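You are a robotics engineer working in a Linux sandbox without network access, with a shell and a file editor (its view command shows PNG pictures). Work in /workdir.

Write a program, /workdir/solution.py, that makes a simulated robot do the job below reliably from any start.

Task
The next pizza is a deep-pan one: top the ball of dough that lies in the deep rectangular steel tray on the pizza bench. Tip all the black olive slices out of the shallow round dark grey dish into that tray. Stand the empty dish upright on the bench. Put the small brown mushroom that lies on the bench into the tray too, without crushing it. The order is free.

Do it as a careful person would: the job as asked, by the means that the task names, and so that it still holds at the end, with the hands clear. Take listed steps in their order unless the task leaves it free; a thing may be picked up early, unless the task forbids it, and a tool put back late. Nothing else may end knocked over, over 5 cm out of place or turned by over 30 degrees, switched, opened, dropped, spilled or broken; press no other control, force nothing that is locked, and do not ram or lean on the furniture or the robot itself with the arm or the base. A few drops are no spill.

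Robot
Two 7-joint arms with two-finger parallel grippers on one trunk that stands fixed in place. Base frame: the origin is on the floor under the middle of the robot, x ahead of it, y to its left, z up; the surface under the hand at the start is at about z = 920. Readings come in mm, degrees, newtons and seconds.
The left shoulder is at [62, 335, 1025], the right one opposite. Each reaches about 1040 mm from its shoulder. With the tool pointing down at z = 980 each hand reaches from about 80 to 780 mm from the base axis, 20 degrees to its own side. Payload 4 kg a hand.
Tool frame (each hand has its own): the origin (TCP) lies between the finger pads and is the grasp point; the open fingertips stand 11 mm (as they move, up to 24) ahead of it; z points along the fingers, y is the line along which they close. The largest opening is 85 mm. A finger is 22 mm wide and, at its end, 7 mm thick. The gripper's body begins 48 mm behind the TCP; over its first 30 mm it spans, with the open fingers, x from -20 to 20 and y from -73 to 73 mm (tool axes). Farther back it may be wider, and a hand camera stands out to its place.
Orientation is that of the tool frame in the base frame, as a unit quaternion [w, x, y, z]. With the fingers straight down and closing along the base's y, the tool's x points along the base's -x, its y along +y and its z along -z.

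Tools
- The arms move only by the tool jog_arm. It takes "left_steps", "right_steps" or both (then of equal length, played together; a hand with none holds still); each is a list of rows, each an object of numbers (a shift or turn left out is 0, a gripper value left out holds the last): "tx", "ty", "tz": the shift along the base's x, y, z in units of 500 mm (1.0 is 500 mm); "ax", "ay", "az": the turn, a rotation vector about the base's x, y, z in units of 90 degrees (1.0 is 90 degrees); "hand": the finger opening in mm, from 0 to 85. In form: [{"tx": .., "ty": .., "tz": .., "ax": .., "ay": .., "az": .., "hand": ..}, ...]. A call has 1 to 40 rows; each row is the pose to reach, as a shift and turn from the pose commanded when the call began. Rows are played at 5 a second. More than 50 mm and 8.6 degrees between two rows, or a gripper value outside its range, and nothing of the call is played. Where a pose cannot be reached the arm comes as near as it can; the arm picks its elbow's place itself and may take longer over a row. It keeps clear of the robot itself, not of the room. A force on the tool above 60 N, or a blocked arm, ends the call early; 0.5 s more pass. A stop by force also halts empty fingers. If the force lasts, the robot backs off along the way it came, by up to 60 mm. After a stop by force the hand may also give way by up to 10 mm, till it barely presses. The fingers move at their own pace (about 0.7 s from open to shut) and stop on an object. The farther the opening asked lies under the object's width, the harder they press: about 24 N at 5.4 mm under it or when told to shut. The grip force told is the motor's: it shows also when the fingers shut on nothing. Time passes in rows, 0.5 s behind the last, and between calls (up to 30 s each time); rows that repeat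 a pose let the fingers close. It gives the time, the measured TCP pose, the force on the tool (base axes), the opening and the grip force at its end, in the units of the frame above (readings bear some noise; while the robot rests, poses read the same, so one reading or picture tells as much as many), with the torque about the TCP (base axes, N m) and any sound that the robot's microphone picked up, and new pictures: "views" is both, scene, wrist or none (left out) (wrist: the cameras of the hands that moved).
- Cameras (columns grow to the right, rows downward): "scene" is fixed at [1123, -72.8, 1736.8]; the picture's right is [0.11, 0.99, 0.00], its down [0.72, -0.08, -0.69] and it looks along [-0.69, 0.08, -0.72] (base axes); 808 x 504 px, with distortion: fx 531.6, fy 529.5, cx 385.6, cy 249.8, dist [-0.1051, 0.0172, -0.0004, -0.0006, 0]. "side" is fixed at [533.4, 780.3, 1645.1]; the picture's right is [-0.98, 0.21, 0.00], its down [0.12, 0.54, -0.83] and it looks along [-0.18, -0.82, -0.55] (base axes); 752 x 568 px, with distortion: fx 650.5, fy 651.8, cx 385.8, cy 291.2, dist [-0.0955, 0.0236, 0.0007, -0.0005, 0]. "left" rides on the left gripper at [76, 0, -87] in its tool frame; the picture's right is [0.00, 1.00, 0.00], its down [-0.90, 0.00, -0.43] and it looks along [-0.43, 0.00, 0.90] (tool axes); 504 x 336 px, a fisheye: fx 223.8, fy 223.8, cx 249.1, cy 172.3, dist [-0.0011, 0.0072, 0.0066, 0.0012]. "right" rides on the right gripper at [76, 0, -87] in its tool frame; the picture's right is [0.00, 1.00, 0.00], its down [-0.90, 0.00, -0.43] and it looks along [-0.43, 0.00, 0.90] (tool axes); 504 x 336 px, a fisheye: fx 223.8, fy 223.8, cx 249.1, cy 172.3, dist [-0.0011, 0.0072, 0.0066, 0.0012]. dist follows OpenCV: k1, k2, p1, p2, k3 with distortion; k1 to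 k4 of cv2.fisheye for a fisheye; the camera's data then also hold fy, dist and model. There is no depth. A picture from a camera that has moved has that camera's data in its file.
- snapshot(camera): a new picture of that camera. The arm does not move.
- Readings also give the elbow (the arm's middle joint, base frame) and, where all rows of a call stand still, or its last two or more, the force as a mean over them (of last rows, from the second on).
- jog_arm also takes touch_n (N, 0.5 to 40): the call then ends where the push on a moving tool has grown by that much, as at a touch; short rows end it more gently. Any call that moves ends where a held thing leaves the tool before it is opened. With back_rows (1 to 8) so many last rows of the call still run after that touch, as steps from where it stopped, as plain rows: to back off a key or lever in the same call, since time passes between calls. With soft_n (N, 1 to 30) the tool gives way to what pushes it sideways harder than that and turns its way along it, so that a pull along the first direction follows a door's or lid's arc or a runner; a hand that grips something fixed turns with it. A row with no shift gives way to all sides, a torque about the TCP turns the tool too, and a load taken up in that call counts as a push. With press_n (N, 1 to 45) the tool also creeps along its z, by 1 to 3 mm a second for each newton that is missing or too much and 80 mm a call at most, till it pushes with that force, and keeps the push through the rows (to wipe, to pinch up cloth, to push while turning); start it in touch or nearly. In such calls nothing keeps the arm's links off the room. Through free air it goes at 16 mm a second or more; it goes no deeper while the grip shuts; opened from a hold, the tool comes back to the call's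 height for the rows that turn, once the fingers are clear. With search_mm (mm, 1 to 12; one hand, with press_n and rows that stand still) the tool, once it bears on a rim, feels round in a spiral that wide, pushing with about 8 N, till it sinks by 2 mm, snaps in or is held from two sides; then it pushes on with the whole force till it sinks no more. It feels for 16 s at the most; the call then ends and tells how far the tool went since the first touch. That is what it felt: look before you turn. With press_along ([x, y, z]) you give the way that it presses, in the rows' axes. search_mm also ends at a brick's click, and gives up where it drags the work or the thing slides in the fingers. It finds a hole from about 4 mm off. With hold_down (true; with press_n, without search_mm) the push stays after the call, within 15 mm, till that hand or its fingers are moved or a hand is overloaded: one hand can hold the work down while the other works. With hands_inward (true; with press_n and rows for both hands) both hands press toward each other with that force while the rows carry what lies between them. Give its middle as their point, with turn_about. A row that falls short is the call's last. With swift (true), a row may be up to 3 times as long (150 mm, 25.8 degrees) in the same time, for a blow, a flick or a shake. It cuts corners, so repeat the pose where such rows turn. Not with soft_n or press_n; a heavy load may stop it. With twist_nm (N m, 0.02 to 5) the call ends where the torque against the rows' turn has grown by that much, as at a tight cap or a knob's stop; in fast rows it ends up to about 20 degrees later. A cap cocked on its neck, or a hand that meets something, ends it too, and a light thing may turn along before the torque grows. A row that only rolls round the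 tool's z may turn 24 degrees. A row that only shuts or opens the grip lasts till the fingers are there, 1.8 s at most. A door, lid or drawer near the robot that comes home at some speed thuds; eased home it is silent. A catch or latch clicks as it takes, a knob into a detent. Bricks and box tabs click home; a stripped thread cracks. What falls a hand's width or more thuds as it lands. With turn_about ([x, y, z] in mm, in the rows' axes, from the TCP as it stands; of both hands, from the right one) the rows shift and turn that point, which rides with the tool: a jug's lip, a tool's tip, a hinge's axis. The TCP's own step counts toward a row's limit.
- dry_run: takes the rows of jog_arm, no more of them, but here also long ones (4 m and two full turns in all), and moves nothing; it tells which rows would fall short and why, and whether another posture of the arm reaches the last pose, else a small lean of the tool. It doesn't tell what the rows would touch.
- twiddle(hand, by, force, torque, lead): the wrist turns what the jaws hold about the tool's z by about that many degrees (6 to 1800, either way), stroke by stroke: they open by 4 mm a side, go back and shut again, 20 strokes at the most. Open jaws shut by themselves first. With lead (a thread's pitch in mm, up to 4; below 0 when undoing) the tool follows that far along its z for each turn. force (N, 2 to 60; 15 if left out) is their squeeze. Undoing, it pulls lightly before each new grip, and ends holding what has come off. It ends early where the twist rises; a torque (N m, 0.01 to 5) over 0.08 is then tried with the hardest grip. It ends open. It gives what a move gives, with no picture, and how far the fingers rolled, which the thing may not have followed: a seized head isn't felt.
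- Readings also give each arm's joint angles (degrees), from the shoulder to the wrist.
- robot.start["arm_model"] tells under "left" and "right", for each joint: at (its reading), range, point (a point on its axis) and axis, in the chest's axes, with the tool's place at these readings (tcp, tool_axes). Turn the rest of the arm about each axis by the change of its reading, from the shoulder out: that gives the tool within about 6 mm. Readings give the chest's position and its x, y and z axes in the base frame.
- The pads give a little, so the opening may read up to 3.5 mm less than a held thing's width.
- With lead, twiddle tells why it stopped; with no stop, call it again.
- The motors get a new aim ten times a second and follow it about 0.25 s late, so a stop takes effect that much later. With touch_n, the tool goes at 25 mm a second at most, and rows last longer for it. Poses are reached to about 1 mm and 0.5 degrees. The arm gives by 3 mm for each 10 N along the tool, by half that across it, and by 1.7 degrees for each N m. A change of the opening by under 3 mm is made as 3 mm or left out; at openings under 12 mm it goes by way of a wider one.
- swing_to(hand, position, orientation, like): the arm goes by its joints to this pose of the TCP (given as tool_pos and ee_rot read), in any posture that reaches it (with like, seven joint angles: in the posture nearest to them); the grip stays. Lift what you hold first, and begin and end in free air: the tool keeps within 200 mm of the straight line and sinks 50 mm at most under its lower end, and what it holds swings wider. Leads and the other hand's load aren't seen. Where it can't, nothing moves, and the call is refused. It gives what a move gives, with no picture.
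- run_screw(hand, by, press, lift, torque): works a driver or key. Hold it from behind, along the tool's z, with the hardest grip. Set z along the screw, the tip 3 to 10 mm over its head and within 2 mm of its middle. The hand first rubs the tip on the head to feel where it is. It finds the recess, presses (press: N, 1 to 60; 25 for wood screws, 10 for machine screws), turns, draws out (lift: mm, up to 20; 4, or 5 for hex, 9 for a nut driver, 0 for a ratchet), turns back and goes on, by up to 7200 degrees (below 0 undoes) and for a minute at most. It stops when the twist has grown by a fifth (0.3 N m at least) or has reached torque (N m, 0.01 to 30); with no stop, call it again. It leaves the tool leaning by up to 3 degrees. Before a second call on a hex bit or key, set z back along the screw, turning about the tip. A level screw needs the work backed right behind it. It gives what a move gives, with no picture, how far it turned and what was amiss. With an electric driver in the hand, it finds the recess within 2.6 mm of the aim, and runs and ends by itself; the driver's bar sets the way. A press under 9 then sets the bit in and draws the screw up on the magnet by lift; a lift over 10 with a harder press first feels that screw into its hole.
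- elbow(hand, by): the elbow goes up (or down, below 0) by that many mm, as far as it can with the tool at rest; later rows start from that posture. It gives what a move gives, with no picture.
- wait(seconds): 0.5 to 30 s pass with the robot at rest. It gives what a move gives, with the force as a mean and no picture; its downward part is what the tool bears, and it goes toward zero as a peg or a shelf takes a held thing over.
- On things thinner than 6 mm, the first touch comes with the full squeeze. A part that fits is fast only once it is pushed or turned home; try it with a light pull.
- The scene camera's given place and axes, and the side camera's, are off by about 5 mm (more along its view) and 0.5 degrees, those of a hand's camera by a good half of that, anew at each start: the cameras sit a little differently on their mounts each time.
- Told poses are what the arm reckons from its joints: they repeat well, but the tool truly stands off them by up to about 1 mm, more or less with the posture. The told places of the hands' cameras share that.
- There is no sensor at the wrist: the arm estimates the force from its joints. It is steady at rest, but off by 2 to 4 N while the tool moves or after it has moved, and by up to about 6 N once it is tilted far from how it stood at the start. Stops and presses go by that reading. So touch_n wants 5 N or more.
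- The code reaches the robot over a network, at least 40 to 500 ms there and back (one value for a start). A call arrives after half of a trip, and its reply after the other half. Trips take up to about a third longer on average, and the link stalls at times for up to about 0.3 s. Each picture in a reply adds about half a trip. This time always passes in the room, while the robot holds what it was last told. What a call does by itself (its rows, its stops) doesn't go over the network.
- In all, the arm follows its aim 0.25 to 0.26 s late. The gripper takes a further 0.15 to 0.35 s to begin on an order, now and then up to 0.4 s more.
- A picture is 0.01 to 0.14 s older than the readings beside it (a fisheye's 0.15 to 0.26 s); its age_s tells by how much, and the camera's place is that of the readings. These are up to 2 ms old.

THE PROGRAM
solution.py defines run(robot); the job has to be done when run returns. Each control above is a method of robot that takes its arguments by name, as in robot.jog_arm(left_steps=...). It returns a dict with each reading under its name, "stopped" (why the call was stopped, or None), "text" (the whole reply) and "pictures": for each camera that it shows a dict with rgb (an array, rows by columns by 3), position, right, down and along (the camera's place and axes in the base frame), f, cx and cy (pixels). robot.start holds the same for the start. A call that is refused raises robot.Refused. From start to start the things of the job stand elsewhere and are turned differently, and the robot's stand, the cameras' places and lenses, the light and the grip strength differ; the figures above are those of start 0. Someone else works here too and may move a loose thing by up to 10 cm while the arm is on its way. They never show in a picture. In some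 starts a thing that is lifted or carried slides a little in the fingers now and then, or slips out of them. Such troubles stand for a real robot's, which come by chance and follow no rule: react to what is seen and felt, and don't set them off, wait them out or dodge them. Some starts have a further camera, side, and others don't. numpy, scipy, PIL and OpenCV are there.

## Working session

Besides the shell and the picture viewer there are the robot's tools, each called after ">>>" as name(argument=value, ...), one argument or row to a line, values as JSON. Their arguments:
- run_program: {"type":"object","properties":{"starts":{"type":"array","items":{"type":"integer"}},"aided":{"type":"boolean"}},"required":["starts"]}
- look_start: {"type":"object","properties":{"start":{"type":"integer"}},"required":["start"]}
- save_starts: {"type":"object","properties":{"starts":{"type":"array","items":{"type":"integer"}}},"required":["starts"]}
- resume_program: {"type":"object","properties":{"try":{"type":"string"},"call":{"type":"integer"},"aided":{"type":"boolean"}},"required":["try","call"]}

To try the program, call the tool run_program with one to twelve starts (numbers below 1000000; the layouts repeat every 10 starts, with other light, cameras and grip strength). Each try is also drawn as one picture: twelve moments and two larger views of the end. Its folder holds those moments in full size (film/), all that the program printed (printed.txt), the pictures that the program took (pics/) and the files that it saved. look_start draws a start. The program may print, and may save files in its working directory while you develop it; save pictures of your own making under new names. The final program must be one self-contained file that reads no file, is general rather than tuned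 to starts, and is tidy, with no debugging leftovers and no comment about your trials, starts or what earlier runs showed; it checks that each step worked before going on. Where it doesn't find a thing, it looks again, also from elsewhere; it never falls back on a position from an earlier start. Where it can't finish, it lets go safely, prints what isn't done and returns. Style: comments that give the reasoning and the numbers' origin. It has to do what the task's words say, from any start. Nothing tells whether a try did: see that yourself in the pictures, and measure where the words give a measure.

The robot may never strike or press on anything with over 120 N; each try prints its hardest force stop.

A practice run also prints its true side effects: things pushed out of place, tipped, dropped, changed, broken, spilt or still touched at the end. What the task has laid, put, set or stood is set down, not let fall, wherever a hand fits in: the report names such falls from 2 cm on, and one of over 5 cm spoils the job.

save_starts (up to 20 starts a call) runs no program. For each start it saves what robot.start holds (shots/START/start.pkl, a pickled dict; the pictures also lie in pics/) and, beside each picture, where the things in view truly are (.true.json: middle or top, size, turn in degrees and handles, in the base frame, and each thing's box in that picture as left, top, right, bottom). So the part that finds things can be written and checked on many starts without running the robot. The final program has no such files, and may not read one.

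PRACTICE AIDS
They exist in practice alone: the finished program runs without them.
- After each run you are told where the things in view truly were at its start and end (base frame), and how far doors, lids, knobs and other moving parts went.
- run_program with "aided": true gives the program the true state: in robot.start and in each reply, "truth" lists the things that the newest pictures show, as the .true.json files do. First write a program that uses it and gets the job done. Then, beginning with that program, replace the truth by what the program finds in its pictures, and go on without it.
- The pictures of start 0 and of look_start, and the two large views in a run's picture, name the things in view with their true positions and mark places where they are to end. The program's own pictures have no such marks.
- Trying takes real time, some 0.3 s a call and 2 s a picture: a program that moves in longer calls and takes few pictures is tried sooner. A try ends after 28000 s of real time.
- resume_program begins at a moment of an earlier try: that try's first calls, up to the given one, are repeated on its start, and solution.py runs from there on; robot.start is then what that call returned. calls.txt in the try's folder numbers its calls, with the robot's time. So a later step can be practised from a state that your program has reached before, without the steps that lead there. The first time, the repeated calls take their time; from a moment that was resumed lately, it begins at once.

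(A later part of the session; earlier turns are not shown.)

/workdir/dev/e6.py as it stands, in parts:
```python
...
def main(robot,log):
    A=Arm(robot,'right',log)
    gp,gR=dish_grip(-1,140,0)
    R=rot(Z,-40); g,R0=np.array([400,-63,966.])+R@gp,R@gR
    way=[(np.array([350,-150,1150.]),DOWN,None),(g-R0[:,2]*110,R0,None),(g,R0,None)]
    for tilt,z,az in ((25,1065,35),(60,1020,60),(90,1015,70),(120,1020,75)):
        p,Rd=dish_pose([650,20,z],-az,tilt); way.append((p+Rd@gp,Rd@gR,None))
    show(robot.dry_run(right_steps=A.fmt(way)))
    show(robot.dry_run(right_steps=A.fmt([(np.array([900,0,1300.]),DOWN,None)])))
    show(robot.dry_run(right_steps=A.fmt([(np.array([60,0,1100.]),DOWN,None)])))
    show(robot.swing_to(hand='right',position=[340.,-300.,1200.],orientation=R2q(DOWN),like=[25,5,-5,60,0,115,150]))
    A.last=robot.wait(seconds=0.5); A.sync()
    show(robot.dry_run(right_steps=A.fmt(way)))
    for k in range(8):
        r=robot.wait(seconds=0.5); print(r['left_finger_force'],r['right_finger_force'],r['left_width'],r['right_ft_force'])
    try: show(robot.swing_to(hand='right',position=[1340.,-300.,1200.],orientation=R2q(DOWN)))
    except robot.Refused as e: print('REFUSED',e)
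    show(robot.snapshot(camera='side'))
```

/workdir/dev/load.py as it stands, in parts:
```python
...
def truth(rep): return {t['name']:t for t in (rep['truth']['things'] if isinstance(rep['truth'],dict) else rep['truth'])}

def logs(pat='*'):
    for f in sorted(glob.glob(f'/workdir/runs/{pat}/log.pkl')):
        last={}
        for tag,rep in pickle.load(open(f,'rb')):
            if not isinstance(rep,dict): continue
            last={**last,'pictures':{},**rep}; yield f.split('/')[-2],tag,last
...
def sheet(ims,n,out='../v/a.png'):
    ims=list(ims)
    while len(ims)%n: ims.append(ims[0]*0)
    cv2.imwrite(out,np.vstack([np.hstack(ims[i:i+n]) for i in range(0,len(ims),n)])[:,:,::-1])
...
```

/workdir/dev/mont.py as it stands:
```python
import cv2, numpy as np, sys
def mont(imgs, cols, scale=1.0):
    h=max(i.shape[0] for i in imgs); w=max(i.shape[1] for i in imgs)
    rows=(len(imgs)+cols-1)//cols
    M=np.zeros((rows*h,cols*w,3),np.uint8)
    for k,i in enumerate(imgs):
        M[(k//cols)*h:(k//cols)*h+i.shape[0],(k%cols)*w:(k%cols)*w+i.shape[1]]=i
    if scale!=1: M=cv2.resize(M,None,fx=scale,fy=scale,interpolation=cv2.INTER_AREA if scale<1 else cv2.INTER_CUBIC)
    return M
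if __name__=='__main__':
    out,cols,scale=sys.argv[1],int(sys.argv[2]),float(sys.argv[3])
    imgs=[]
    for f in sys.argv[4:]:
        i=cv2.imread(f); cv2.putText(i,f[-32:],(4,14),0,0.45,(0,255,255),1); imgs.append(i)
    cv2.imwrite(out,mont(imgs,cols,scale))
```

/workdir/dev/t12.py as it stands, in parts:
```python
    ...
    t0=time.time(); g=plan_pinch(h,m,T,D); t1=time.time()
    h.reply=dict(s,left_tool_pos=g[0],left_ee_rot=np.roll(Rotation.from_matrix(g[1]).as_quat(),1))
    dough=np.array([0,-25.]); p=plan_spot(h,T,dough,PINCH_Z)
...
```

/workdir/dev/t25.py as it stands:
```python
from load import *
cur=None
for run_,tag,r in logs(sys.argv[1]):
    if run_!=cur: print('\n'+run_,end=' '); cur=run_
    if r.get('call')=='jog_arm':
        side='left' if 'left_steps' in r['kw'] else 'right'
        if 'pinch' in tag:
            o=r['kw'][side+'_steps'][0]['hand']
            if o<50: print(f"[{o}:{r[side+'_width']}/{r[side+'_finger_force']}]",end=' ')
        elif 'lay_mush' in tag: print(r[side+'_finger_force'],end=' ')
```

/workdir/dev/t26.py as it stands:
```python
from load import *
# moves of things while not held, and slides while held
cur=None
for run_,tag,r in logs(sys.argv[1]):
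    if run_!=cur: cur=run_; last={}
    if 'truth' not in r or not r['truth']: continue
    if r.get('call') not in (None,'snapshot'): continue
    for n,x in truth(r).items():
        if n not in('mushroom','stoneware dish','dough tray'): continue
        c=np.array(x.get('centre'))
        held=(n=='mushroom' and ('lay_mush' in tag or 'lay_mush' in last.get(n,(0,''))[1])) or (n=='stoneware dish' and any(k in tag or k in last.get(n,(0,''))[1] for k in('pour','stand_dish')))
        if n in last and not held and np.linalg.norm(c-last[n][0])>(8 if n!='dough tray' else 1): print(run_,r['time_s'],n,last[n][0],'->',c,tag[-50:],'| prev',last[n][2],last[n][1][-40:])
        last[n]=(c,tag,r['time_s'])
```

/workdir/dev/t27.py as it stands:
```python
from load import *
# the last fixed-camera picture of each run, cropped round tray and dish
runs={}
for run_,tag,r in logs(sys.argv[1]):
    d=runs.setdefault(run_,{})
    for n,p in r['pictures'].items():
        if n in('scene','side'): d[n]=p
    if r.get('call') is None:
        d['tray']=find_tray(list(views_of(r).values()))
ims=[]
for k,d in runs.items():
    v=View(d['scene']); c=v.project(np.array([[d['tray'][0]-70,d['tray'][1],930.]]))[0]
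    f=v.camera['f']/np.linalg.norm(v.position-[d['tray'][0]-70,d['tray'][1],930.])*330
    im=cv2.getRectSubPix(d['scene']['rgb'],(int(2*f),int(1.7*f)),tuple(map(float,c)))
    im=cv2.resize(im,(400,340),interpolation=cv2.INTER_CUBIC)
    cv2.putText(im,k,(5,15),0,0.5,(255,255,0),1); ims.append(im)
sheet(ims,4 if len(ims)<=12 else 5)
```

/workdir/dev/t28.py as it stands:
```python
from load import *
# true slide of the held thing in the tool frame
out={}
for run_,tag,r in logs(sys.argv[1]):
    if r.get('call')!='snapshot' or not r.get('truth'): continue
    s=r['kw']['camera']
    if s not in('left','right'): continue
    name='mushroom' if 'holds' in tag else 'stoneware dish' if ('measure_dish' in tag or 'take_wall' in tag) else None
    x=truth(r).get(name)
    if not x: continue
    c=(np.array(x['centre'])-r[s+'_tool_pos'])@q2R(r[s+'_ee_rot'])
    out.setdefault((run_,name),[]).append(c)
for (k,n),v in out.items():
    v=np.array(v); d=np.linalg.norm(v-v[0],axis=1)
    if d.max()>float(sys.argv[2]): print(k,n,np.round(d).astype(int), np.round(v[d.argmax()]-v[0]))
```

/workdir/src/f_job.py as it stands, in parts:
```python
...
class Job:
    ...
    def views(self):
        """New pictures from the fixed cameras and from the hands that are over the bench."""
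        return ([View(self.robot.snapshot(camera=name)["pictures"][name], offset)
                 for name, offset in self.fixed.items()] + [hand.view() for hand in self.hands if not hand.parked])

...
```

>>> run_program(
  starts=[20,21,22,23,24,25,26,27,28,29],
  aided=true,
)

```text
start 20: the program ran to its end; ended at 167 s after 106 calls; force stops 0; side effects: none; picture: runs/026_start20/film.png
truly, at the start (base frame, mm): stoneware dish middle [376.0, -92.0, 943.0], turned 98.0 degrees; dough tray middle [660.0, -30.0, 970.0], turned 90.0 degrees; pizza bench top [677.0, -360.0, 920.0], turned 90.0 degrees; mushroom middle [316.0, 215.0, 942.0], turned -165.0 degrees
truly, at the end (base frame, mm): stoneware dish middle [380.0, -95.0, 943.0], turned 91.0 degrees; dough tray middle [660.0, -30.0, 970.0], turned 90.0 degrees; pizza bench top [677.0, -360.0, 920.0], turned 90.0 degrees; mushroom middle [602.0, 31.0, 946.0], turned -68.0 degrees; sauce ladle middle [365.0, 460.0, 950.0], turned 98.0 degrees; serving spoon middle [455.0, 450.0, 931.0], turned 93.0 degrees; kitchen scale tare button middle [549.0, 420.0, 939.0], slid to -0.0 (shut 0.0, open 2.0); baking paper middle [565.0, -403.0, 924.0], its own corners [[732.0, -565.0, 971.0], [733.0, -247.0, 970.0], [388.0, -228.0, 920.0], [388.0, -576.0, 921.0]], 100% lying open; pizza middle [568.0, -398.0, 923.0]; pepper strip middle [591.0, -515.0, 929.0]; kitchen scale middle [635.0, 475.0, 929.0], turned -90.0 degrees
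truly, parts that move: kitchen scale tare button slides from 0 (shut) to 2 (open) mm: -0 at the start, -0 to -0 on the way, -0 at the end; top bench unit drawer slides from 0 (shut) to 475 (open) mm: 0 at the start, 0 to 0 on the way, 0 at the end
Done: finding the tray with the dough
Done: putting the mushroom into the tray
Done: emptying the dish into the tray and standing it back
Done: taking the left hand away
Done: taking the right hand away

start 21: the program ran to its end; ended at 157 s after 114 calls; force stops 0; side effects: none; picture: runs/026_start21/film.png
truly, at the start (base frame, mm): stoneware dish middle [350.0, -113.0, 943.0], turned 90.0 degrees; dough tray middle [610.0, -30.0, 970.0], turned 90.0 degrees; pizza bench top [627.0, -360.0, 920.0], turned 90.0 degrees; mushroom middle [337.0, 120.0, 942.0], turned 158.0 degrees
truly, at the end (base frame, mm): stoneware dish middle [347.0, -122.0, 943.0], turned 86.0 degrees; dough tray middle [610.0, -30.0, 970.0], turned 90.0 degrees; pizza bench top [627.0, -360.0, 920.0], turned 90.0 degrees; mushroom middle [566.0, 32.0, 946.0], turned -76.0 degrees; sauce ladle middle [315.0, 460.0, 950.0], turned 98.0 degrees; serving spoon middle [405.0, 450.0, 931.0], turned 93.0 degrees; kitchen scale tare button middle [499.0, 420.0, 939.0], slid to -0.0 (shut 0.0, open 2.0); baking paper middle [515.0, -403.0, 924.0], its own corners [[682.0, -565.0, 971.0], [683.0, -247.0, 970.0], [338.0, -228.0, 920.0], [338.0, -576.0, 921.0]], 100% lying open; pizza middle [518.0, -398.0, 923.0]; pepper strip middle [541.0, -515.0, 929.0]; kitchen scale middle [585.0, 475.0, 929.0], turned -90.0 degrees
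truly, parts that move: kitchen scale tare button slides from 0 (shut) to 2 (open) mm: -0 at the start, -0 to -0 on the way, -0 at the end; top bench unit drawer slides from 0 (shut) to 475 (open) mm: 0 at the start, 0 to 0 on the way, 0 at the end
Done: finding the tray with the dough
Done: putting the mushroom into the tray
Done: emptying the dish into the tray and standing it back
Done: taking the left hand away
Done: taking the right hand away

start 22: the program ran to its end; ended at 148 s after 107 calls; force stops 0; side effects: none; picture: runs/026_start22/film.png
truly, at the start (base frame, mm): stoneware dish middle [450.0, -63.0, 943.0], turned 90.0 degrees; dough tray middle [710.0, 20.0, 970.0], turned 90.0 degrees; pizza bench top [727.0, -310.0, 920.0], turned 90.0 degrees; mushroom middle [639.0, 264.0, 942.0], turned -174.0 degrees; baking paper middle [615.0, -353.0, 924.0], its own corners [[782.0, -515.0, 971.0], [783.0, -197.0, 970.0], [438.0, -178.0, 920.0], [438.0, -526.0, 921.0]], 100% lying open; pizza middle [618.0, -348.0, 923.0]; pepper strip middle [641.0, -465.0, 929.0]; top bench unit drawer middle [578.0, -290.0, 744.0], slid to 0.0 (shut 0.0, open 475.0)
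truly, at the end (base frame, mm): stoneware dish middle [453.0, -61.0, 943.0], turned 92.0 degrees; dough tray middle [710.0, 20.0, 970.0], turned 90.0 degrees; pizza bench top [727.0, -310.0, 920.0], turned 90.0 degrees; mushroom middle [669.0, 82.0, 946.0], turned 110.0 degrees; sauce ladle middle [415.0, 510.0, 950.0], turned 98.0 degrees; serving spoon middle [505.0, 500.0, 931.0], turned 93.0 degrees; kitchen scale tare button middle [599.0, 470.0, 939.0], slid to -0.0 (shut 0.0, open 2.0); baking paper middle [615.0, -353.0, 924.0], its own corners [[782.0, -515.0, 971.0], [783.0, -197.0, 970.0], [438.0, -178.0, 920.0], [438.0, -526.0, 921.0]], 100% lying open; pizza middle [618.0, -348.0, 923.0]; pepper strip middle [641.0, -465.0, 929.0]
truly, parts that move: top bench unit drawer slides from 0 (shut) to 475 (open) mm: 0 at the start, 0 to 0 on the way, 0 at the end; kitchen scale tare button slides from 0 (shut) to 2 (open) mm: -0 at the start, -0 to -0 on the way, -0 at the end
Done: finding the tray with the dough
Done: putting the mushroom into the tray
Done: emptying the dish into the tray and standing it back
Done: taking the left hand away
Done: taking the right hand away

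start 23: the program ran to its end; ended at 161 s after 103 calls; force stops 0; side effects: none; picture: runs/026_start23/film.png
truly, at the start (base frame, mm): stoneware dish middle [400.0, -63.0, 943.0], turned 90.0 degrees; dough tray middle [660.0, 20.0, 970.0], turned 90.0 degrees; pizza bench top [677.0, -310.0, 920.0], turned 90.0 degrees; mushroom middle [479.0, 99.0, 942.0], turned -42.0 degrees
truly, at the end (base frame, mm): stoneware dish middle [410.0, -59.0, 943.0], turned 89.0 degrees; dough tray middle [660.0, 20.0, 970.0], turned 90.0 degrees; pizza bench top [677.0, -310.0, 920.0], turned 90.0 degrees; mushroom middle [642.0, 76.0, 944.0], turned 84.0 degrees; sauce ladle middle [365.0, 510.0, 950.0], turned 98.0 degrees; serving spoon middle [455.0, 500.0, 931.0], turned 93.0 degrees; kitchen scale tare button middle [549.0, 470.0, 939.0], slid to -0.0 (shut 0.0, open 2.0); baking paper middle [565.0, -353.0, 924.0], its own corners [[732.0, -515.0, 971.0], [733.0, -196.0, 970.0], [388.0, -178.0, 920.0], [388.0, -526.0, 921.0]], 100% lying open; pizza middle [568.0, -348.0, 923.0]; pepper strip middle [591.0, -464.0, 929.0]; kitchen scale middle [635.0, 525.0, 929.0], turned -90.0 degrees
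truly, parts that move: kitchen scale tare button slides from 0 (shut) to 2 (open) mm: -0 at the start, -0 to -0 on the way, -0 at the end; top bench unit drawer slides from 0 (shut) to 475 (open) mm: 0 at the start, 0 to 0 on the way, 0 at the end
Done: finding the tray with the dough
Done: putting the mushroom into the tray
Done: emptying the dish into the tray and standing it back
Done: taking the left hand away
Done: taking the right hand away

start 24: the program ran to its end; ended at 143 s after 113 calls; force stops 0; side effects: none; picture: runs/026_start24/film.png
truly, at the start (base frame, mm): stoneware dish middle [395.0, -13.0, 943.0], turned -2.0 degrees; dough tray middle [660.0, 20.0, 970.0], turned 90.0 degrees; pizza bench top [677.0, -310.0, 920.0], turned 90.0 degrees; mushroom middle [587.0, 264.0, 942.0], turned 2.0 degrees
truly, at the end (base frame, mm): stoneware dish middle [401.0, -15.0, 943.0], turned -4.0 degrees; dough tray middle [660.0, 20.0, 970.0], turned 90.0 degrees; pizza bench top [677.0, -310.0, 920.0], turned 90.0 degrees; mushroom middle [609.0, 82.0, 946.0], turned -78.0 degrees; sauce ladle middle [365.0, 510.0, 950.0], turned 98.0 degrees; serving spoon middle [455.0, 500.0, 931.0], turned 93.0 degrees; kitchen scale tare button middle [549.0, 470.0, 939.0], slid to -0.0 (shut 0.0, open 2.0); baking paper middle [565.0, -353.0, 924.0], its own corners [[732.0, -515.0, 971.0], [733.0, -197.0, 970.0], [388.0, -178.0, 920.0], [388.0, -526.0, 921.0]], 100% lying open; pizza middle [568.0, -348.0, 923.0]; pepper strip middle [591.0, -465.0, 929.0]; kitchen scale middle [635.0, 525.0, 929.0], turned -90.0 degrees
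truly, parts that move: kitchen scale tare button slides from 0 (shut) to 2 (open) mm: -0 at the start, -0 to -0 on the way, -0 at the end; top bench unit drawer slides from 0 (shut) to 475 (open) mm: 0 at the start, 0 to 0 on the way, 0 at the end
Done: finding the tray with the dough
Done: putting the mushroom into the tray
Done: emptying the dish into the tray and standing it back
Done: taking the left hand away
Done: taking the right hand away

start 25: the program ran to its end; ended at 172 s after 109 calls; force stops 0; side effects: none; picture: runs/026_start25/film.png
truly, at the start (base frame, mm): stoneware dish middle [400.0, -63.0, 943.0], turned 90.0 degrees; dough tray middle [660.0, 20.0, 970.0], turned 90.0 degrees; pizza bench top [677.0, -310.0, 920.0], turned 90.0 degrees; mushroom middle [481.0, 229.0, 942.0], turned 111.0 degrees
truly, at the end (base frame, mm): stoneware dish middle [402.0, -61.0, 943.0], turned 90.0 degrees; dough tray middle [660.0, 20.0, 970.0], turned 90.0 degrees; pizza bench top [677.0, -310.0, 920.0], turned 90.0 degrees; mushroom middle [633.0, 94.0, 946.0], turned 124.0 degrees; sauce ladle middle [365.0, 510.0, 950.0], turned 98.0 degrees; serving spoon middle [455.0, 500.0, 931.0], turned 93.0 degrees; kitchen scale tare button middle [549.0, 470.0, 939.0], slid to -0.0 (shut 0.0, open 2.0); baking paper middle [565.0, -353.0, 924.0], its own corners [[732.0, -515.0, 971.0], [733.0, -197.0, 970.0], [388.0, -178.0, 920.0], [388.0, -526.0, 921.0]], 100% lying open; pizza middle [568.0, -348.0, 923.0]; pepper strip middle [591.0, -465.0, 929.0]; kitchen scale middle [635.0, 525.0, 929.0], turned -90.0 degrees
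truly, parts that move: kitchen scale tare button slides from 0 (shut) to 2 (open) mm: -0 at the start, -0 to -0 on the way, -0 at the end; top bench unit drawer slides from 0 (shut) to 475 (open) mm: 0 at the start, 0 to 0 on the way, 0 at the end
Done: finding the tray with the dough
Done: putting the mushroom into the tray
Done: emptying the dish into the tray and standing it back
Done: taking the left hand away
Done: taking the right hand away

start 26: the program ran to its end; ended at 127 s after 105 calls; force stops 0; side effects: none; picture: runs/026_start26/film.png
truly, at the start (base frame, mm): stoneware dish middle [350.0, -63.0, 943.0], turned 90.0 degrees; dough tray middle [610.0, 20.0, 970.0], turned 90.0 degrees; pizza bench top [627.0, -310.0, 920.0], turned 90.0 degrees; mushroom middle [420.0, 89.0, 942.0], turned -61.0 degrees; pizza middle [518.0, -348.0, 923.0]; baking paper middle [515.0, -353.0, 924.0], its own corners [[682.0, -515.0, 971.0], [683.0, -197.0, 970.0], [338.0, -178.0, 920.0], [338.0, -526.0, 921.0]], 100% lying open; dough ball middle [640.0, 20.0, 944.0]
truly, at the end (base frame, mm): stoneware dish middle [353.0, -65.0, 943.0], turned 91.0 degrees; dough tray middle [610.0, 20.0, 970.0], turned 90.0 degrees; pizza bench top [627.0, -310.0, 920.0], turned 90.0 degrees; mushroom middle [585.0, 93.0, 946.0], turned 24.0 degrees; sauce ladle middle [315.0, 510.0, 950.0], turned 98.0 degrees; kitchen scale tare button middle [499.0, 470.0, 939.0], slid to -0.0 (shut 0.0, open 2.0); baking paper middle [515.0, -353.0, 924.0], its own corners [[682.0, -515.0, 971.0], [683.0, -197.0, 970.0], [338.0, -178.0, 920.0], [338.0, -526.0, 921.0]], 100% lying open; pizza middle [518.0, -348.0, 923.0]; serving spoon middle [405.0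, 500.0, 931.0], turned 93.0 degrees; pepper strip middle [541.0, -465.0, 929.0]; kitchen scale middle [585.0, 525.0, 929.0], turned -90.0 degrees
truly, parts that move: kitchen scale tare button slides from 0 (shut) to 2 (open) mm: -0 at the start, -0 to -0 on the way, -0 at the end; top bench unit drawer slides from 0 (shut) to 475 (open) mm: 0 at the start, 0 to 0 on the way, 0 at the end
Done: finding the tray with the dough
Done: putting the mushroom into the tray
Done: emptying the dish into the tray and standing it back
Done: taking the left hand away
Done: taking the right hand away

start 27: the program ran to its end; ended at 138 s after 109 calls; force stops 0; side effects: none; picture: runs/026_start27/film.png
truly, at the start (base frame, mm): stoneware dish middle [354.0, 25.0, 943.0], turned -173.0 degrees; dough tray middle [610.0, 20.0, 970.0], turned 90.0 degrees; pizza bench top [627.0, -310.0, 920.0], turned 90.0 degrees; mushroom middle [278.0, 220.0, 942.0], turned 56.0 degrees; baking paper middle [515.0, -353.0, 924.0], its own corners [[682.0, -515.0, 971.0], [683.0, -197.0, 970.0], [338.0, -178.0, 920.0], [338.0, -526.0, 921.0]], 100% lying open; pizza middle [518.0, -348.0, 923.0]; pepper strip middle [541.0, -465.0, 929.0]; top bench unit drawer middle [478.0, -290.0, 744.0], slid to 0.0 (shut 0.0, open 475.0)
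truly, at the end (base frame, mm): stoneware dish middle [355.0, 31.0, 943.0], turned -169.0 degrees; dough tray middle [610.0, 20.0, 970.0], turned 90.0 degrees; pizza bench top [627.0, -310.0, 920.0], turned 90.0 degrees; mushroom middle [583.0, -53.0, 946.0], turned -112.0 degrees; sauce ladle middle [315.0, 510.0, 950.0], turned 98.0 degrees; kitchen scale tare button middle [499.0, 470.0, 939.0], slid to -0.0 (shut 0.0, open 2.0); baking paper middle [515.0, -353.0, 924.0], its own corners [[682.0, -515.0, 971.0], [683.0, -197.0, 970.0], [338.0, -178.0, 920.0], [338.0, -526.0, 921.0]], 100% lying open; pizza middle [518.0, -348.0, 923.0]; serving spoon middle [405.0, 500.0, 931.0], turned 93.0 degrees; pepper strip middle [541.0, -465.0, 929.0]; kitchen scale middle [585.0, 525.0, 929.0], turned -90.0 degrees
truly, parts that move: top bench unit drawer slides from 0 (shut) to 475 (open) mm: 0 at the start, 0 to 0 on the way, 0 at the end; kitchen scale tare button slides from 0 (shut) to 2 (open) mm: -0 at the start, -0 to -0 on the way, -0 at the end
Done: finding the tray with the dough
Done: putting the mushroom into the tray
Done: emptying the dish into the tray and standing it back
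Done: taking the left hand away
Done: taking the right hand away

start 28: the program ran to its end; ended at 139 s after 106 calls; force stops 0; side effects: none; picture: runs/026_start28/film.png
truly, at the start (base frame, mm): stoneware dish middle [400.0, -113.0, 943.0], turned 90.0 degrees; dough tray middle [660.0, -30.0, 970.0], turned 90.0 degrees; pizza bench top [677.0, -360.0, 920.0], turned 90.0 degrees; mushroom middle [434.0, 214.0, 942.0], turned -161.0 degrees
truly, at the end (base frame, mm): stoneware dish middle [400.0, -118.0, 943.0], turned 87.0 degrees; dough tray middle [660.0, -30.0, 970.0], turned 90.0 degrees; pizza bench top [677.0, -360.0, 920.0], turned 90.0 degrees; mushroom middle [600.0, 30.0, 946.0], turned -71.0 degrees; sauce ladle middle [365.0, 460.0, 950.0], turned 98.0 degrees; serving spoon middle [455.0, 450.0, 931.0], turned 93.0 degrees; kitchen scale tare button middle [549.0, 420.0, 939.0], slid to -0.0 (shut 0.0, open 2.0); baking paper middle [565.0, -403.0, 924.0], its own corners [[732.0, -565.0, 971.0], [733.0, -247.0, 970.0], [388.0, -228.0, 920.0], [388.0, -576.0, 921.0]], 100% lying open; pizza middle [568.0, -398.0, 923.0]; pepper strip middle [591.0, -515.0, 929.0]; kitchen scale middle [635.0, 475.0, 929.0], turned -90.0 degrees
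truly, parts that move: kitchen scale tare button slides from 0 (shut) to 2 (open) mm: -0 at the start, -0 to -0 on the way, -0 at the end; top bench unit drawer slides from 0 (shut) to 475 (open) mm: 0 at the start, 0 to 0 on the way, 0 at the end
Done: finding the tray with the dough
Done: putting the mushroom into the tray
Done: emptying the dish into the tray and standing it back
Done: taking the left hand away
Done: taking the right hand away

start 29: the program ran to its end; ended at 144 s after 109 calls; force stops 0; side effects: none; picture: runs/026_start29/film.png
truly, at the start (base frame, mm): stoneware dish middle [450.0, -13.0, 943.0], turned 90.0 degrees; dough tray middle [710.0, 70.0, 970.0], turned 90.0 degrees; pizza bench top [727.0, -260.0, 920.0], turned 90.0 degrees; mushroom middle [667.0, 273.0, 942.0], turned -83.0 degrees
truly, at the end (base frame, mm): stoneware dish middle [455.0, -13.0, 943.0], turned 92.0 degrees; dough tray middle [710.0, 70.0, 970.0], turned 90.0 degrees; pizza bench top [727.0, -260.0, 920.0], turned 90.0 degrees; mushroom middle [681.0, 152.0, 946.0], turned 109.0 degrees; sauce ladle middle [415.0, 560.0, 950.0], turned 98.0 degrees; serving spoon middle [505.0, 550.0, 931.0], turned 93.0 degrees; baking paper middle [615.0, -303.0, 924.0], its own corners [[782.0, -465.0, 971.0], [783.0, -147.0, 970.0], [438.0, -128.0, 920.0], [438.0, -476.0, 921.0]], 100% lying open; kitchen scale tare button middle [599.0, 520.0, 939.0], slid to -0.0 (shut 0.0, open 2.0); pizza middle [618.0, -298.0, 923.0]; pepper strip middle [641.0, -415.0, 929.0]
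truly, parts that move: kitchen scale tare button slides from 0 (shut) to 2 (open) mm: -0 at the start, -0 to -0 on the way, -0 at the end; top bench unit drawer slides from 0 (shut) to 475 (open) mm: 0 at the start, 0 to 0 on the way, 0 at the end
Done: finding the tray with the dough
Done: putting the mushroom into the tray
Done: emptying the dish into the tray and standing it back
Done: taking the left hand away
Done: taking the right hand away
```

```bash
cd /workdir/dev && python3 t25.py '026*' && echo && python3 t28.py '026*' 10 && python3 t26.py '026*' | head && python3 t27.py '026*'
```

```text
026_start20 [49.5:49.2/0.2] [48.5:48.8/0.5] [48.0:48.8/0.6] [47.5:46.7/21.2] 1.1 1.4 1.5 1.5 1.4 1.0 1.3 
026_start21 [49.5:49.2/0.1] [48.5:48.4/0.3] [48.0:48.4/0.1] [47.0:49.6/0.0] [46.5:47.2/0.5] [46.0:46.8/1.3] [45.5:46.4/1.7] 1.5 1.6 1.5 1.9 1.8 1.6 1.6 
026_start22 [49.5:49.2/0.1] [48.5:48.8/1.2] [48.0:48.8/0.3] [47.5:48.4/1.5] 1.2 1.2 0.8 1.5 1.2 1.1 1.5 
026_start23 [49.5:49.3/0.0] [48.5:48.8/0.1] [47.5:48.0/1.5] 0.6 1.1 1.0 1.6 0.8 1.2 1.2 
026_start24 [49.5:49.2/0.1] [48.5:48.8/0.3] [48.0:48.8/0.2] [47.0:49.6/0.0] [46.0:45.9/0.2] [45.0:45.5/1.3] [44.5:45.1/1.5] 1.3 1.4 1.9 1.3 1.4 1.4 2.2 
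026_start25 [49.5:49.0/0.1] [48.5:48.3/0.1] [47.5:47.5/0.1] [46.5:46.7/0.6] [46.0:46.4/1.4] [45.5:46.4/2.6] 2.8 2.4 2.6 2.2 2.4 1.9 2.2 
026_start26 [49.5:49.1/0.2] [48.5:48.9/0.8] [48.0:48.9/0.7] [47.5:48.4/2.0] 2.0 1.2 1.2 1.4 2.1 1.4 1.6 
026_start27 [49.5:49.6/0.3] [49.0:49.6/0.6] [48.5:48.8/0.9] [48.0:48.3/2.3] 1.8 1.7 1.5 1.9 1.5 1.0 1.9 1.8 
026_start28 [49.5:49.2/0.0] [48.5:48.8/0.7] [48.0:48.8/0.1] [47.0:47.9/2.6] 2.1 2.7 2.3 2.1 2.9 2.6 2.5 
026_start29 [49.5:49.2/0.1] [48.5:48.3/0.0] [47.5:47.7/0.2] [46.5:47.1/1.0] [46.0:46.8/1.7] 1.7 1.8 2.1 1.6 2.2 1.6 1.5 2.3 
026_start20 stoneware dish [ 0  0  0  0  1  1  6 21 20 21] [-4. -2. 21.]
026_start21 stoneware dish [ 0  3  2  4  3 12 16 15 14 15] [-15.   3.   5.]
026_start29 stoneware dish [ 0  1  2  2  4  4  9 10 10  9] [-7. -3.  7.]
026_start20 103.3 stoneware dish [382. -94. 943.] -> [382. -94. 960.] move_dish/lift_dish/measure_dish/view | prev 100.0 h/clear_place/search/outlooks/views/view
026_start21 99.8 stoneware dish [ 351. -113.  943.] -> [ 354. -112.  958.] move_dish/lift_dish/measure_dish/view | prev 96.9 h/clear_place/search/outlooks/views/view
026_start22 91.7 stoneware dish [452. -63. 943.] -> [452. -62. 958.] move_dish/lift_dish/measure_dish/view | prev 88.7 h/clear_place/search/outlooks/views/view
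026_start23 95.3 stoneware dish [403. -62. 943.] -> [402. -64. 961.] move_dish/lift_dish/measure_dish/view | prev 91.6 h/clear_place/search/outlooks/views/view
026_start24 90.8 stoneware dish [400. -15. 943.] -> [400. -15. 960.] move_dish/lift_dish/measure_dish/view | prev 88.6 h/clear_place/search/outlooks/views/view
026_start25 106.1 stoneware dish [401. -62. 943.] -> [401. -61. 960.] move_dish/lift_dish/measure_dish/view | prev 102.2 h/clear_place/search/outlooks/views/view
026_start26 74.4 stoneware dish [352. -63. 943.] -> [352. -63. 961.] move_dish/lift_dish/measure_dish/view | prev 72.2 h/clear_place/search/outlooks/views/view
026_start27 84.7 stoneware dish [356.  30. 944.] -> [356.  31. 960.] move_dish/lift_dish/measure_dish/view | prev 82.6 h/clear_place/search/outlooks/views/view
026_start28 86.0 stoneware dish [ 400. -113.  944.] -> [ 400. -113.  958.] move_dish/lift_dish/measure_dish/view | prev 83.9 h/clear_place/search/outlooks/views/view
026_start29 90.1 stoneware dish [451. -13. 943.] -> [450. -12. 958.] move_dish/lift_dish/measure_dish/view | prev 87.5 h/clear_place/search/outlooks/views/view
```

View /workdir/v/a.png

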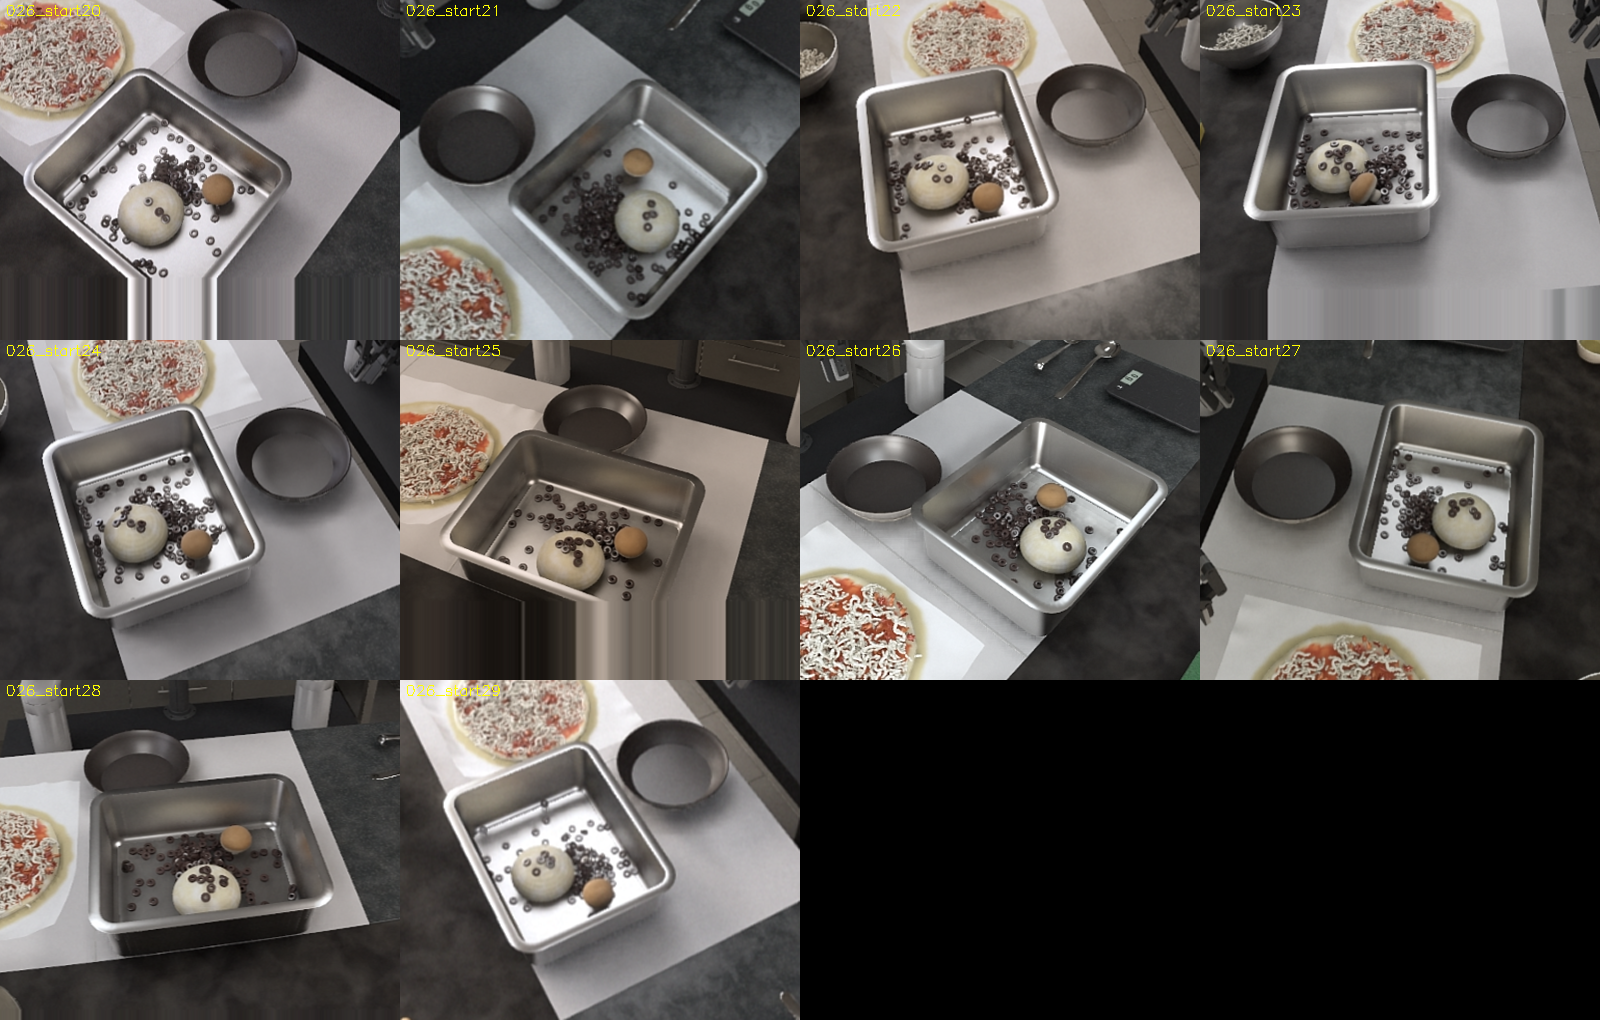

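```bash
cd /workdir/dev && cat > t32.py <<'E'
from load import *
ims=[]
for pat in sys.argv[1:]:
    print(pat); n=0; prev=None
    for run_,tag,r in logs(pat):
        if 'pinch' in tag:
            o=r['kw'].get('left_steps',[{}])[0].get('hand')
            print('  ',r['time_s'],r['call'],o,r['left_width'],r['left_finger_force'],np.round(r['left_ft_force'],1),(r.get('stopped') or '')[:70])
        elif r.get('call')=='snapshot' and ('holds' in tag or tag=='move_mushroom/look/view') and n<3:
            n+=1; x=truth(r)['mushroom']; print('  ',r['time_s'],tag[-30:],r['left_width'],r['left_finger_force'],np.round(r['left_tool_pos']),{k:x[k] for k in x if k not in('box','name')})
            im=cv2.resize(r['pictures']['left']['rgb'][140:300,150:350],None,fx=2.5,fy=2.5,interpolation=cv2.INTER_CUBIC)
            cv2.putText(im,f"{pat} {r['time_s']:.1f}",(5,15),0,0.5,(255,255,0),1); ims.append(im)
sheet(ims,3)
E
python3 t32.py 026_start20 026_start21 026_start24
```

```text
026_start20
   18.2 move_mushroom/look/view 72.5 0.0 [316. 209. 952.] {'centre': [316.0, 215.0, 942.0], 'size': [50.0, 50.0, 44.0], 'yaw': -165.0, 'tilt': 0, 'foot_top_z': [920.0, 964.0]}
   20.8 jog_arm 49.5 49.2 0.2 [0.3 0.3 1. ] 
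   22.8 jog_arm 54.5 54.5 0.1 [0.2 0.5 1. ] 
   24.8 jog_arm 48.5 48.8 0.5 [0.2 0.3 1.2] 
   26.8 jog_arm 53.5 53.6 0.0 [0.1 0.5 0.8] 
   28.8 jog_arm 48.0 48.8 0.6 [0.  0.3 0.9] 
   30.9 jog_arm 53.0 52.9 0.1 [0.1 0.3 0.7] 
   33.6 jog_arm 47.5 46.7 21.2 [0.4 0.3 2.4] 
   33.6 m/lay_mushroom/slid/holds/view 46.7 21.2 [316. 209. 953.] {'centre': [319.0, 214.0, 942.0], 'size': [50.0, 50.0, 44.0], 'yaw': -165.0, 'tilt': 0, 'foot_top_z': [920.0, 964.0]}
   35.3 m/lay_mushroom/slid/holds/view 48.3 1.1 [316. 209. 970.] {'centre': [319.0, 214.0, 959.0], 'size': [50.0, 50.0, 44.0], 'yaw': -165.0, 'tilt': 0, 'foot_top_z': [937.0, 981.0]}
026_start21
   14.2 move_mushroom/look/view 72.4 0.2 [338. 119. 952.] {'centre': [337.0, 120.0, 942.0], 'size': [50.0, 50.0, 44.0], 'yaw': 158.0, 'tilt': 0, 'foot_top_z': [920.0, 964.0]}
   16.5 jog_arm 49.5 49.2 0.1 [ 0.7 -1.9 -0.2] 
   18.1 jog_arm 54.5 54.4 0.0 [ 0.7 -2.  -0.2] 
   19.7 jog_arm 48.5 48.4 0.3 [ 0.6 -2.1 -0.1] 
   21.5 jog_arm 53.5 53.6 0.0 [ 0.6 -2.1 -0.1] 
   23.4 jog_arm 48.0 48.4 0.1 [ 0.6 -2.1 -0.2] 
   25.0 jog_arm 53.0 53.6 0.1 [ 0.5 -2.  -0.2] 
   26.9 jog_arm 47.0 49.6 0.0 [ 0.6 -2.  -0.1] stopped in row 4 (left hand): the held thing left the tool; the comman
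   28.5 wait None 47.2 1.1 [ 0.5 -1.9 -0.2] 
   30.4 jog_arm 52.0 52.0 0.0 [ 0.6 -2.  -0.2] 
   32.0 jog_arm 46.5 47.2 0.5 [ 0.5 -2.1 -0.2] 
   33.6 jog_arm 51.5 52.0 0.0 [ 0.6 -2.  -0.2] 
   35.4 jog_arm 46.0 46.8 1.3 [ 0.5 -1.9 -0.1] 
   37.3 jog_arm 51.0 51.6 0.2 [ 0.6 -2.  -0.1] 
   39.1 jog_arm 45.5 46.4 1.7 [ 0.5 -1.9 -0.3] 
   39.1 m/lay_mushroom/slid/holds/view 46.4 1.7 [338. 119. 952.] {'centre': [338.0, 119.0, 942.0], 'size': [50.0, 50.0, 44.0], 'yaw': 158.0, 'tilt': 0, 'foot_top_z': [920.0, 964.0]}
   40.4 m/lay_mushroom/slid/holds/view 46.4 1.5 [338. 119. 970.] {'centre': [338.0, 119.0, 959.0], 'size': [50.0, 50.0, 44.0], 'yaw': 158.0, 'tilt': 0, 'foot_top_z': [937.0, 981.0]}
026_start24
   20.0 move_mushroom/look/view 72.5 0.0 [585. 266. 952.] {'centre': [587.0, 264.0, 942.0], 'size': [50.0, 50.0, 44.0], 'yaw': 2.0, 'tilt': 0, 'foot_top_z': [920.0, 964.0]}
   22.0 jog_arm 49.5 49.2 0.1 [0.1 0.6 0.2] 
   23.6 jog_arm 54.5 54.4 0.0 [0.2 0.6 0.3] 
   25.4 jog_arm 48.5 48.8 0.3 [0.2 0.5 0.4] 
   27.2 jog_arm 53.5 53.6 0.1 [0.2 0.5 0.4] 
   28.8 jog_arm 48.0 48.8 0.2 [0.3 0.8 0.2] 
   30.6 jog_arm 53.0 53.6 0.0 [0.3 0.5 0.4] 
   32.4 jog_arm 47.0 49.6 0.0 [0.6 0.5 0.4] stopped in row 4 (left hand): the held thing left the tool; the comman
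   34.0 wait None 46.6 0.2 [0.4 0.2 0.4] 
   35.6 jog_arm 52.0 52.2 0.0 [0.4 0.4 0.4] 
   37.4 jog_arm 46.0 45.9 0.2 [0.4 0.5 0.5] 
   39.2 jog_arm 51.0 51.1 0.1 [0.4 0.5 0.5] 
   41.0 jog_arm 45.0 45.5 1.3 [0.1 0.3 0.7] 
   42.8 jog_arm 50.0 50.3 0.1 [0.3 0.4 0.5] 
   44.4 jog_arm 44.5 45.1 1.5 [0.5 0.5 0.6] 
   44.4 m/lay_mushroom/slid/holds/view 45.1 1.5 [585. 266. 952.] {'centre': [585.0, 265.0, 942.0], 'size': [50.0, 50.0, 44.0], 'yaw': -1.0, 'tilt': 0, 'foot_top_z': [920.0, 964.0]}
   45.6 m/lay_mushroom/slid/holds/view 45.1 1.3 [583. 266. 970.] {'centre': [583.0, 265.0, 960.0], 'size': [50.0, 50.0, 44.0], 'yaw': -1.0, 'tilt': 0, 'foot_top_z': [938.0, 982.0]}
```

View /workdir/v/a.png

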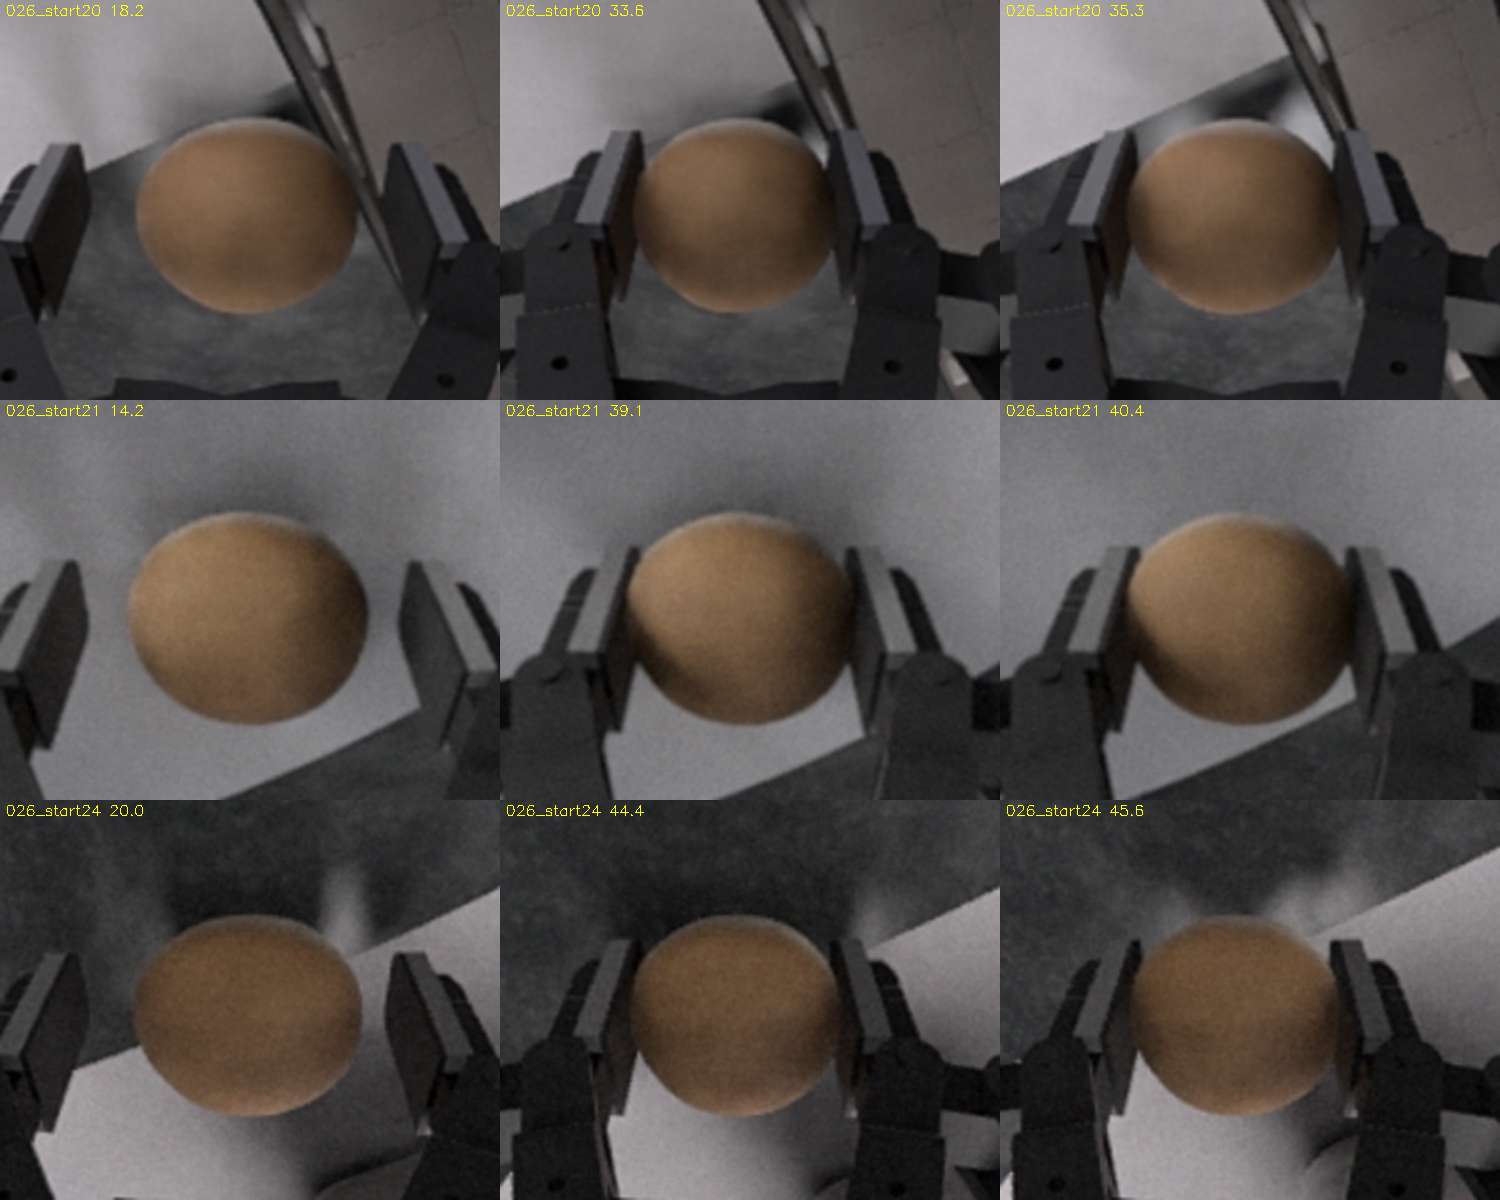

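```bash
cd /workdir && for d in runs/004_start* runs/005_start*; do echo "== $d"; cut -c1-150 $d/printed.txt | head -14; done; sed -n 1,60p runs/005_start3/solution.py | tail -40
```

```text
== runs/004_start0
STOP stopped in row 4 (left hand): the held thing left the tool; the commanded pose is now the measured one
== runs/004_start1
STOP stopped in row 4 (left hand): the held thing left the tool; the commanded pose is now the measured one
STOP stopped in row 4 (left hand): the held thing left the tool; the commanded pose is now the measured one
== runs/004_start3
STOP stopped in row 4 (left hand): the held thing left the tool; the commanded pose is now the measured one
STOP stopped in row 4 (left hand): the held thing left the tool; the commanded pose is now the measured one
STOP stopped in row 4 (left hand): the held thing left the tool; the commanded pose is now the measured one
== runs/004_start5
== runs/005_start1
STOP stopped in row 4 (left hand): the held thing left the tool; the commanded pose is now the measured one
== runs/005_start3
    return np.stack([c['cx']+c['f']*u,c['cy']+c['fy']*v],-1)
def rays(c,uv):
    uv=np.asarray(uv,float); u=(uv[...,0]-c['cx'])/c['f']; v=(uv[...,1]-c['cy'])/c['fy']; k=c['dist']
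    if c['model']=='fisheye':
        td=np.hypot(u,v)+1e-9; t=td.copy()
        for _ in range(10):
            t2=t*t; t=td/(1+t2*(k[0]+t2*(k[1]+t2*(k[2]+t2*k[3]))))
        d=np.stack([u/td*np.sin(t),v/td*np.sin(t),np.cos(t)],-1)
    else:
        x,y=u.copy(),v.copy()
        for _ in range(15):
            r2=x*x+y*y; s=1+r2*(k[0]+r2*(k[1]+r2*k[4]))
            x,y=(u-2*k[2]*x*y-k[3]*(r2+2*x*x))/s,(v-k[2]*(r2+2*y*y)-2*k[3]*x*y)/s
        d=np.stack([x,y,np.ones_like(x)],-1); d/=np.linalg.norm(d,axis=-1,keepdims=True)
    return d@np.array([c['right'],c['down'],c['along']])
class Arm:
    def __init__(s,robot,side,log):
        s.r=robot; s.side=side; s.last=robot.start; s.log=log; s.sync()
    def sync(s):
        s.p=np.array(s.last[s.side+'_tool_pos'],float); s.R=q2R(s.last[s.side+'_ee_rot'])
    def get(s,k): return s.last[s.side+'_'+k]
    def rows(s,way,mm=40,deg=8):
        rows=[]; p,R=s.p,s.R
        for w in way:
            p1,R1=np.array(w[0],float),w[1]
            rv=Rot.from_matrix(R1@R.T).as_rotvec()
            n=max(1,int(np.ceil(max(np.linalg.norm(p1-p)/mm,np.degrees(np.linalg.norm(rv))/deg))))
            for i in range(1,n+1):
                rows.append((p+(p1-p)*i/n,Rot.from_rotvec(rv*i/n).as_matrix()@R,w[2] if len(w)>2 else None))
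            p,R=p1,R1
        return rows
    def fmt(s,rows):
        out=[]
        for p,R,h in rows:
            t=(p-s.p)/500; a=Rot.from_matrix(R@s.R.T).as_rotvec()/(np.pi/2)
            d=dict(zip(['tx','ty','tz','ax','ay','az'],map(float,[*t,*a])))
            if h is not None: d['hand']=float(h)
            out.append(d)
        return out
    def go(s,way,mm=40,deg=8,views=None,tag='',**kw):
```

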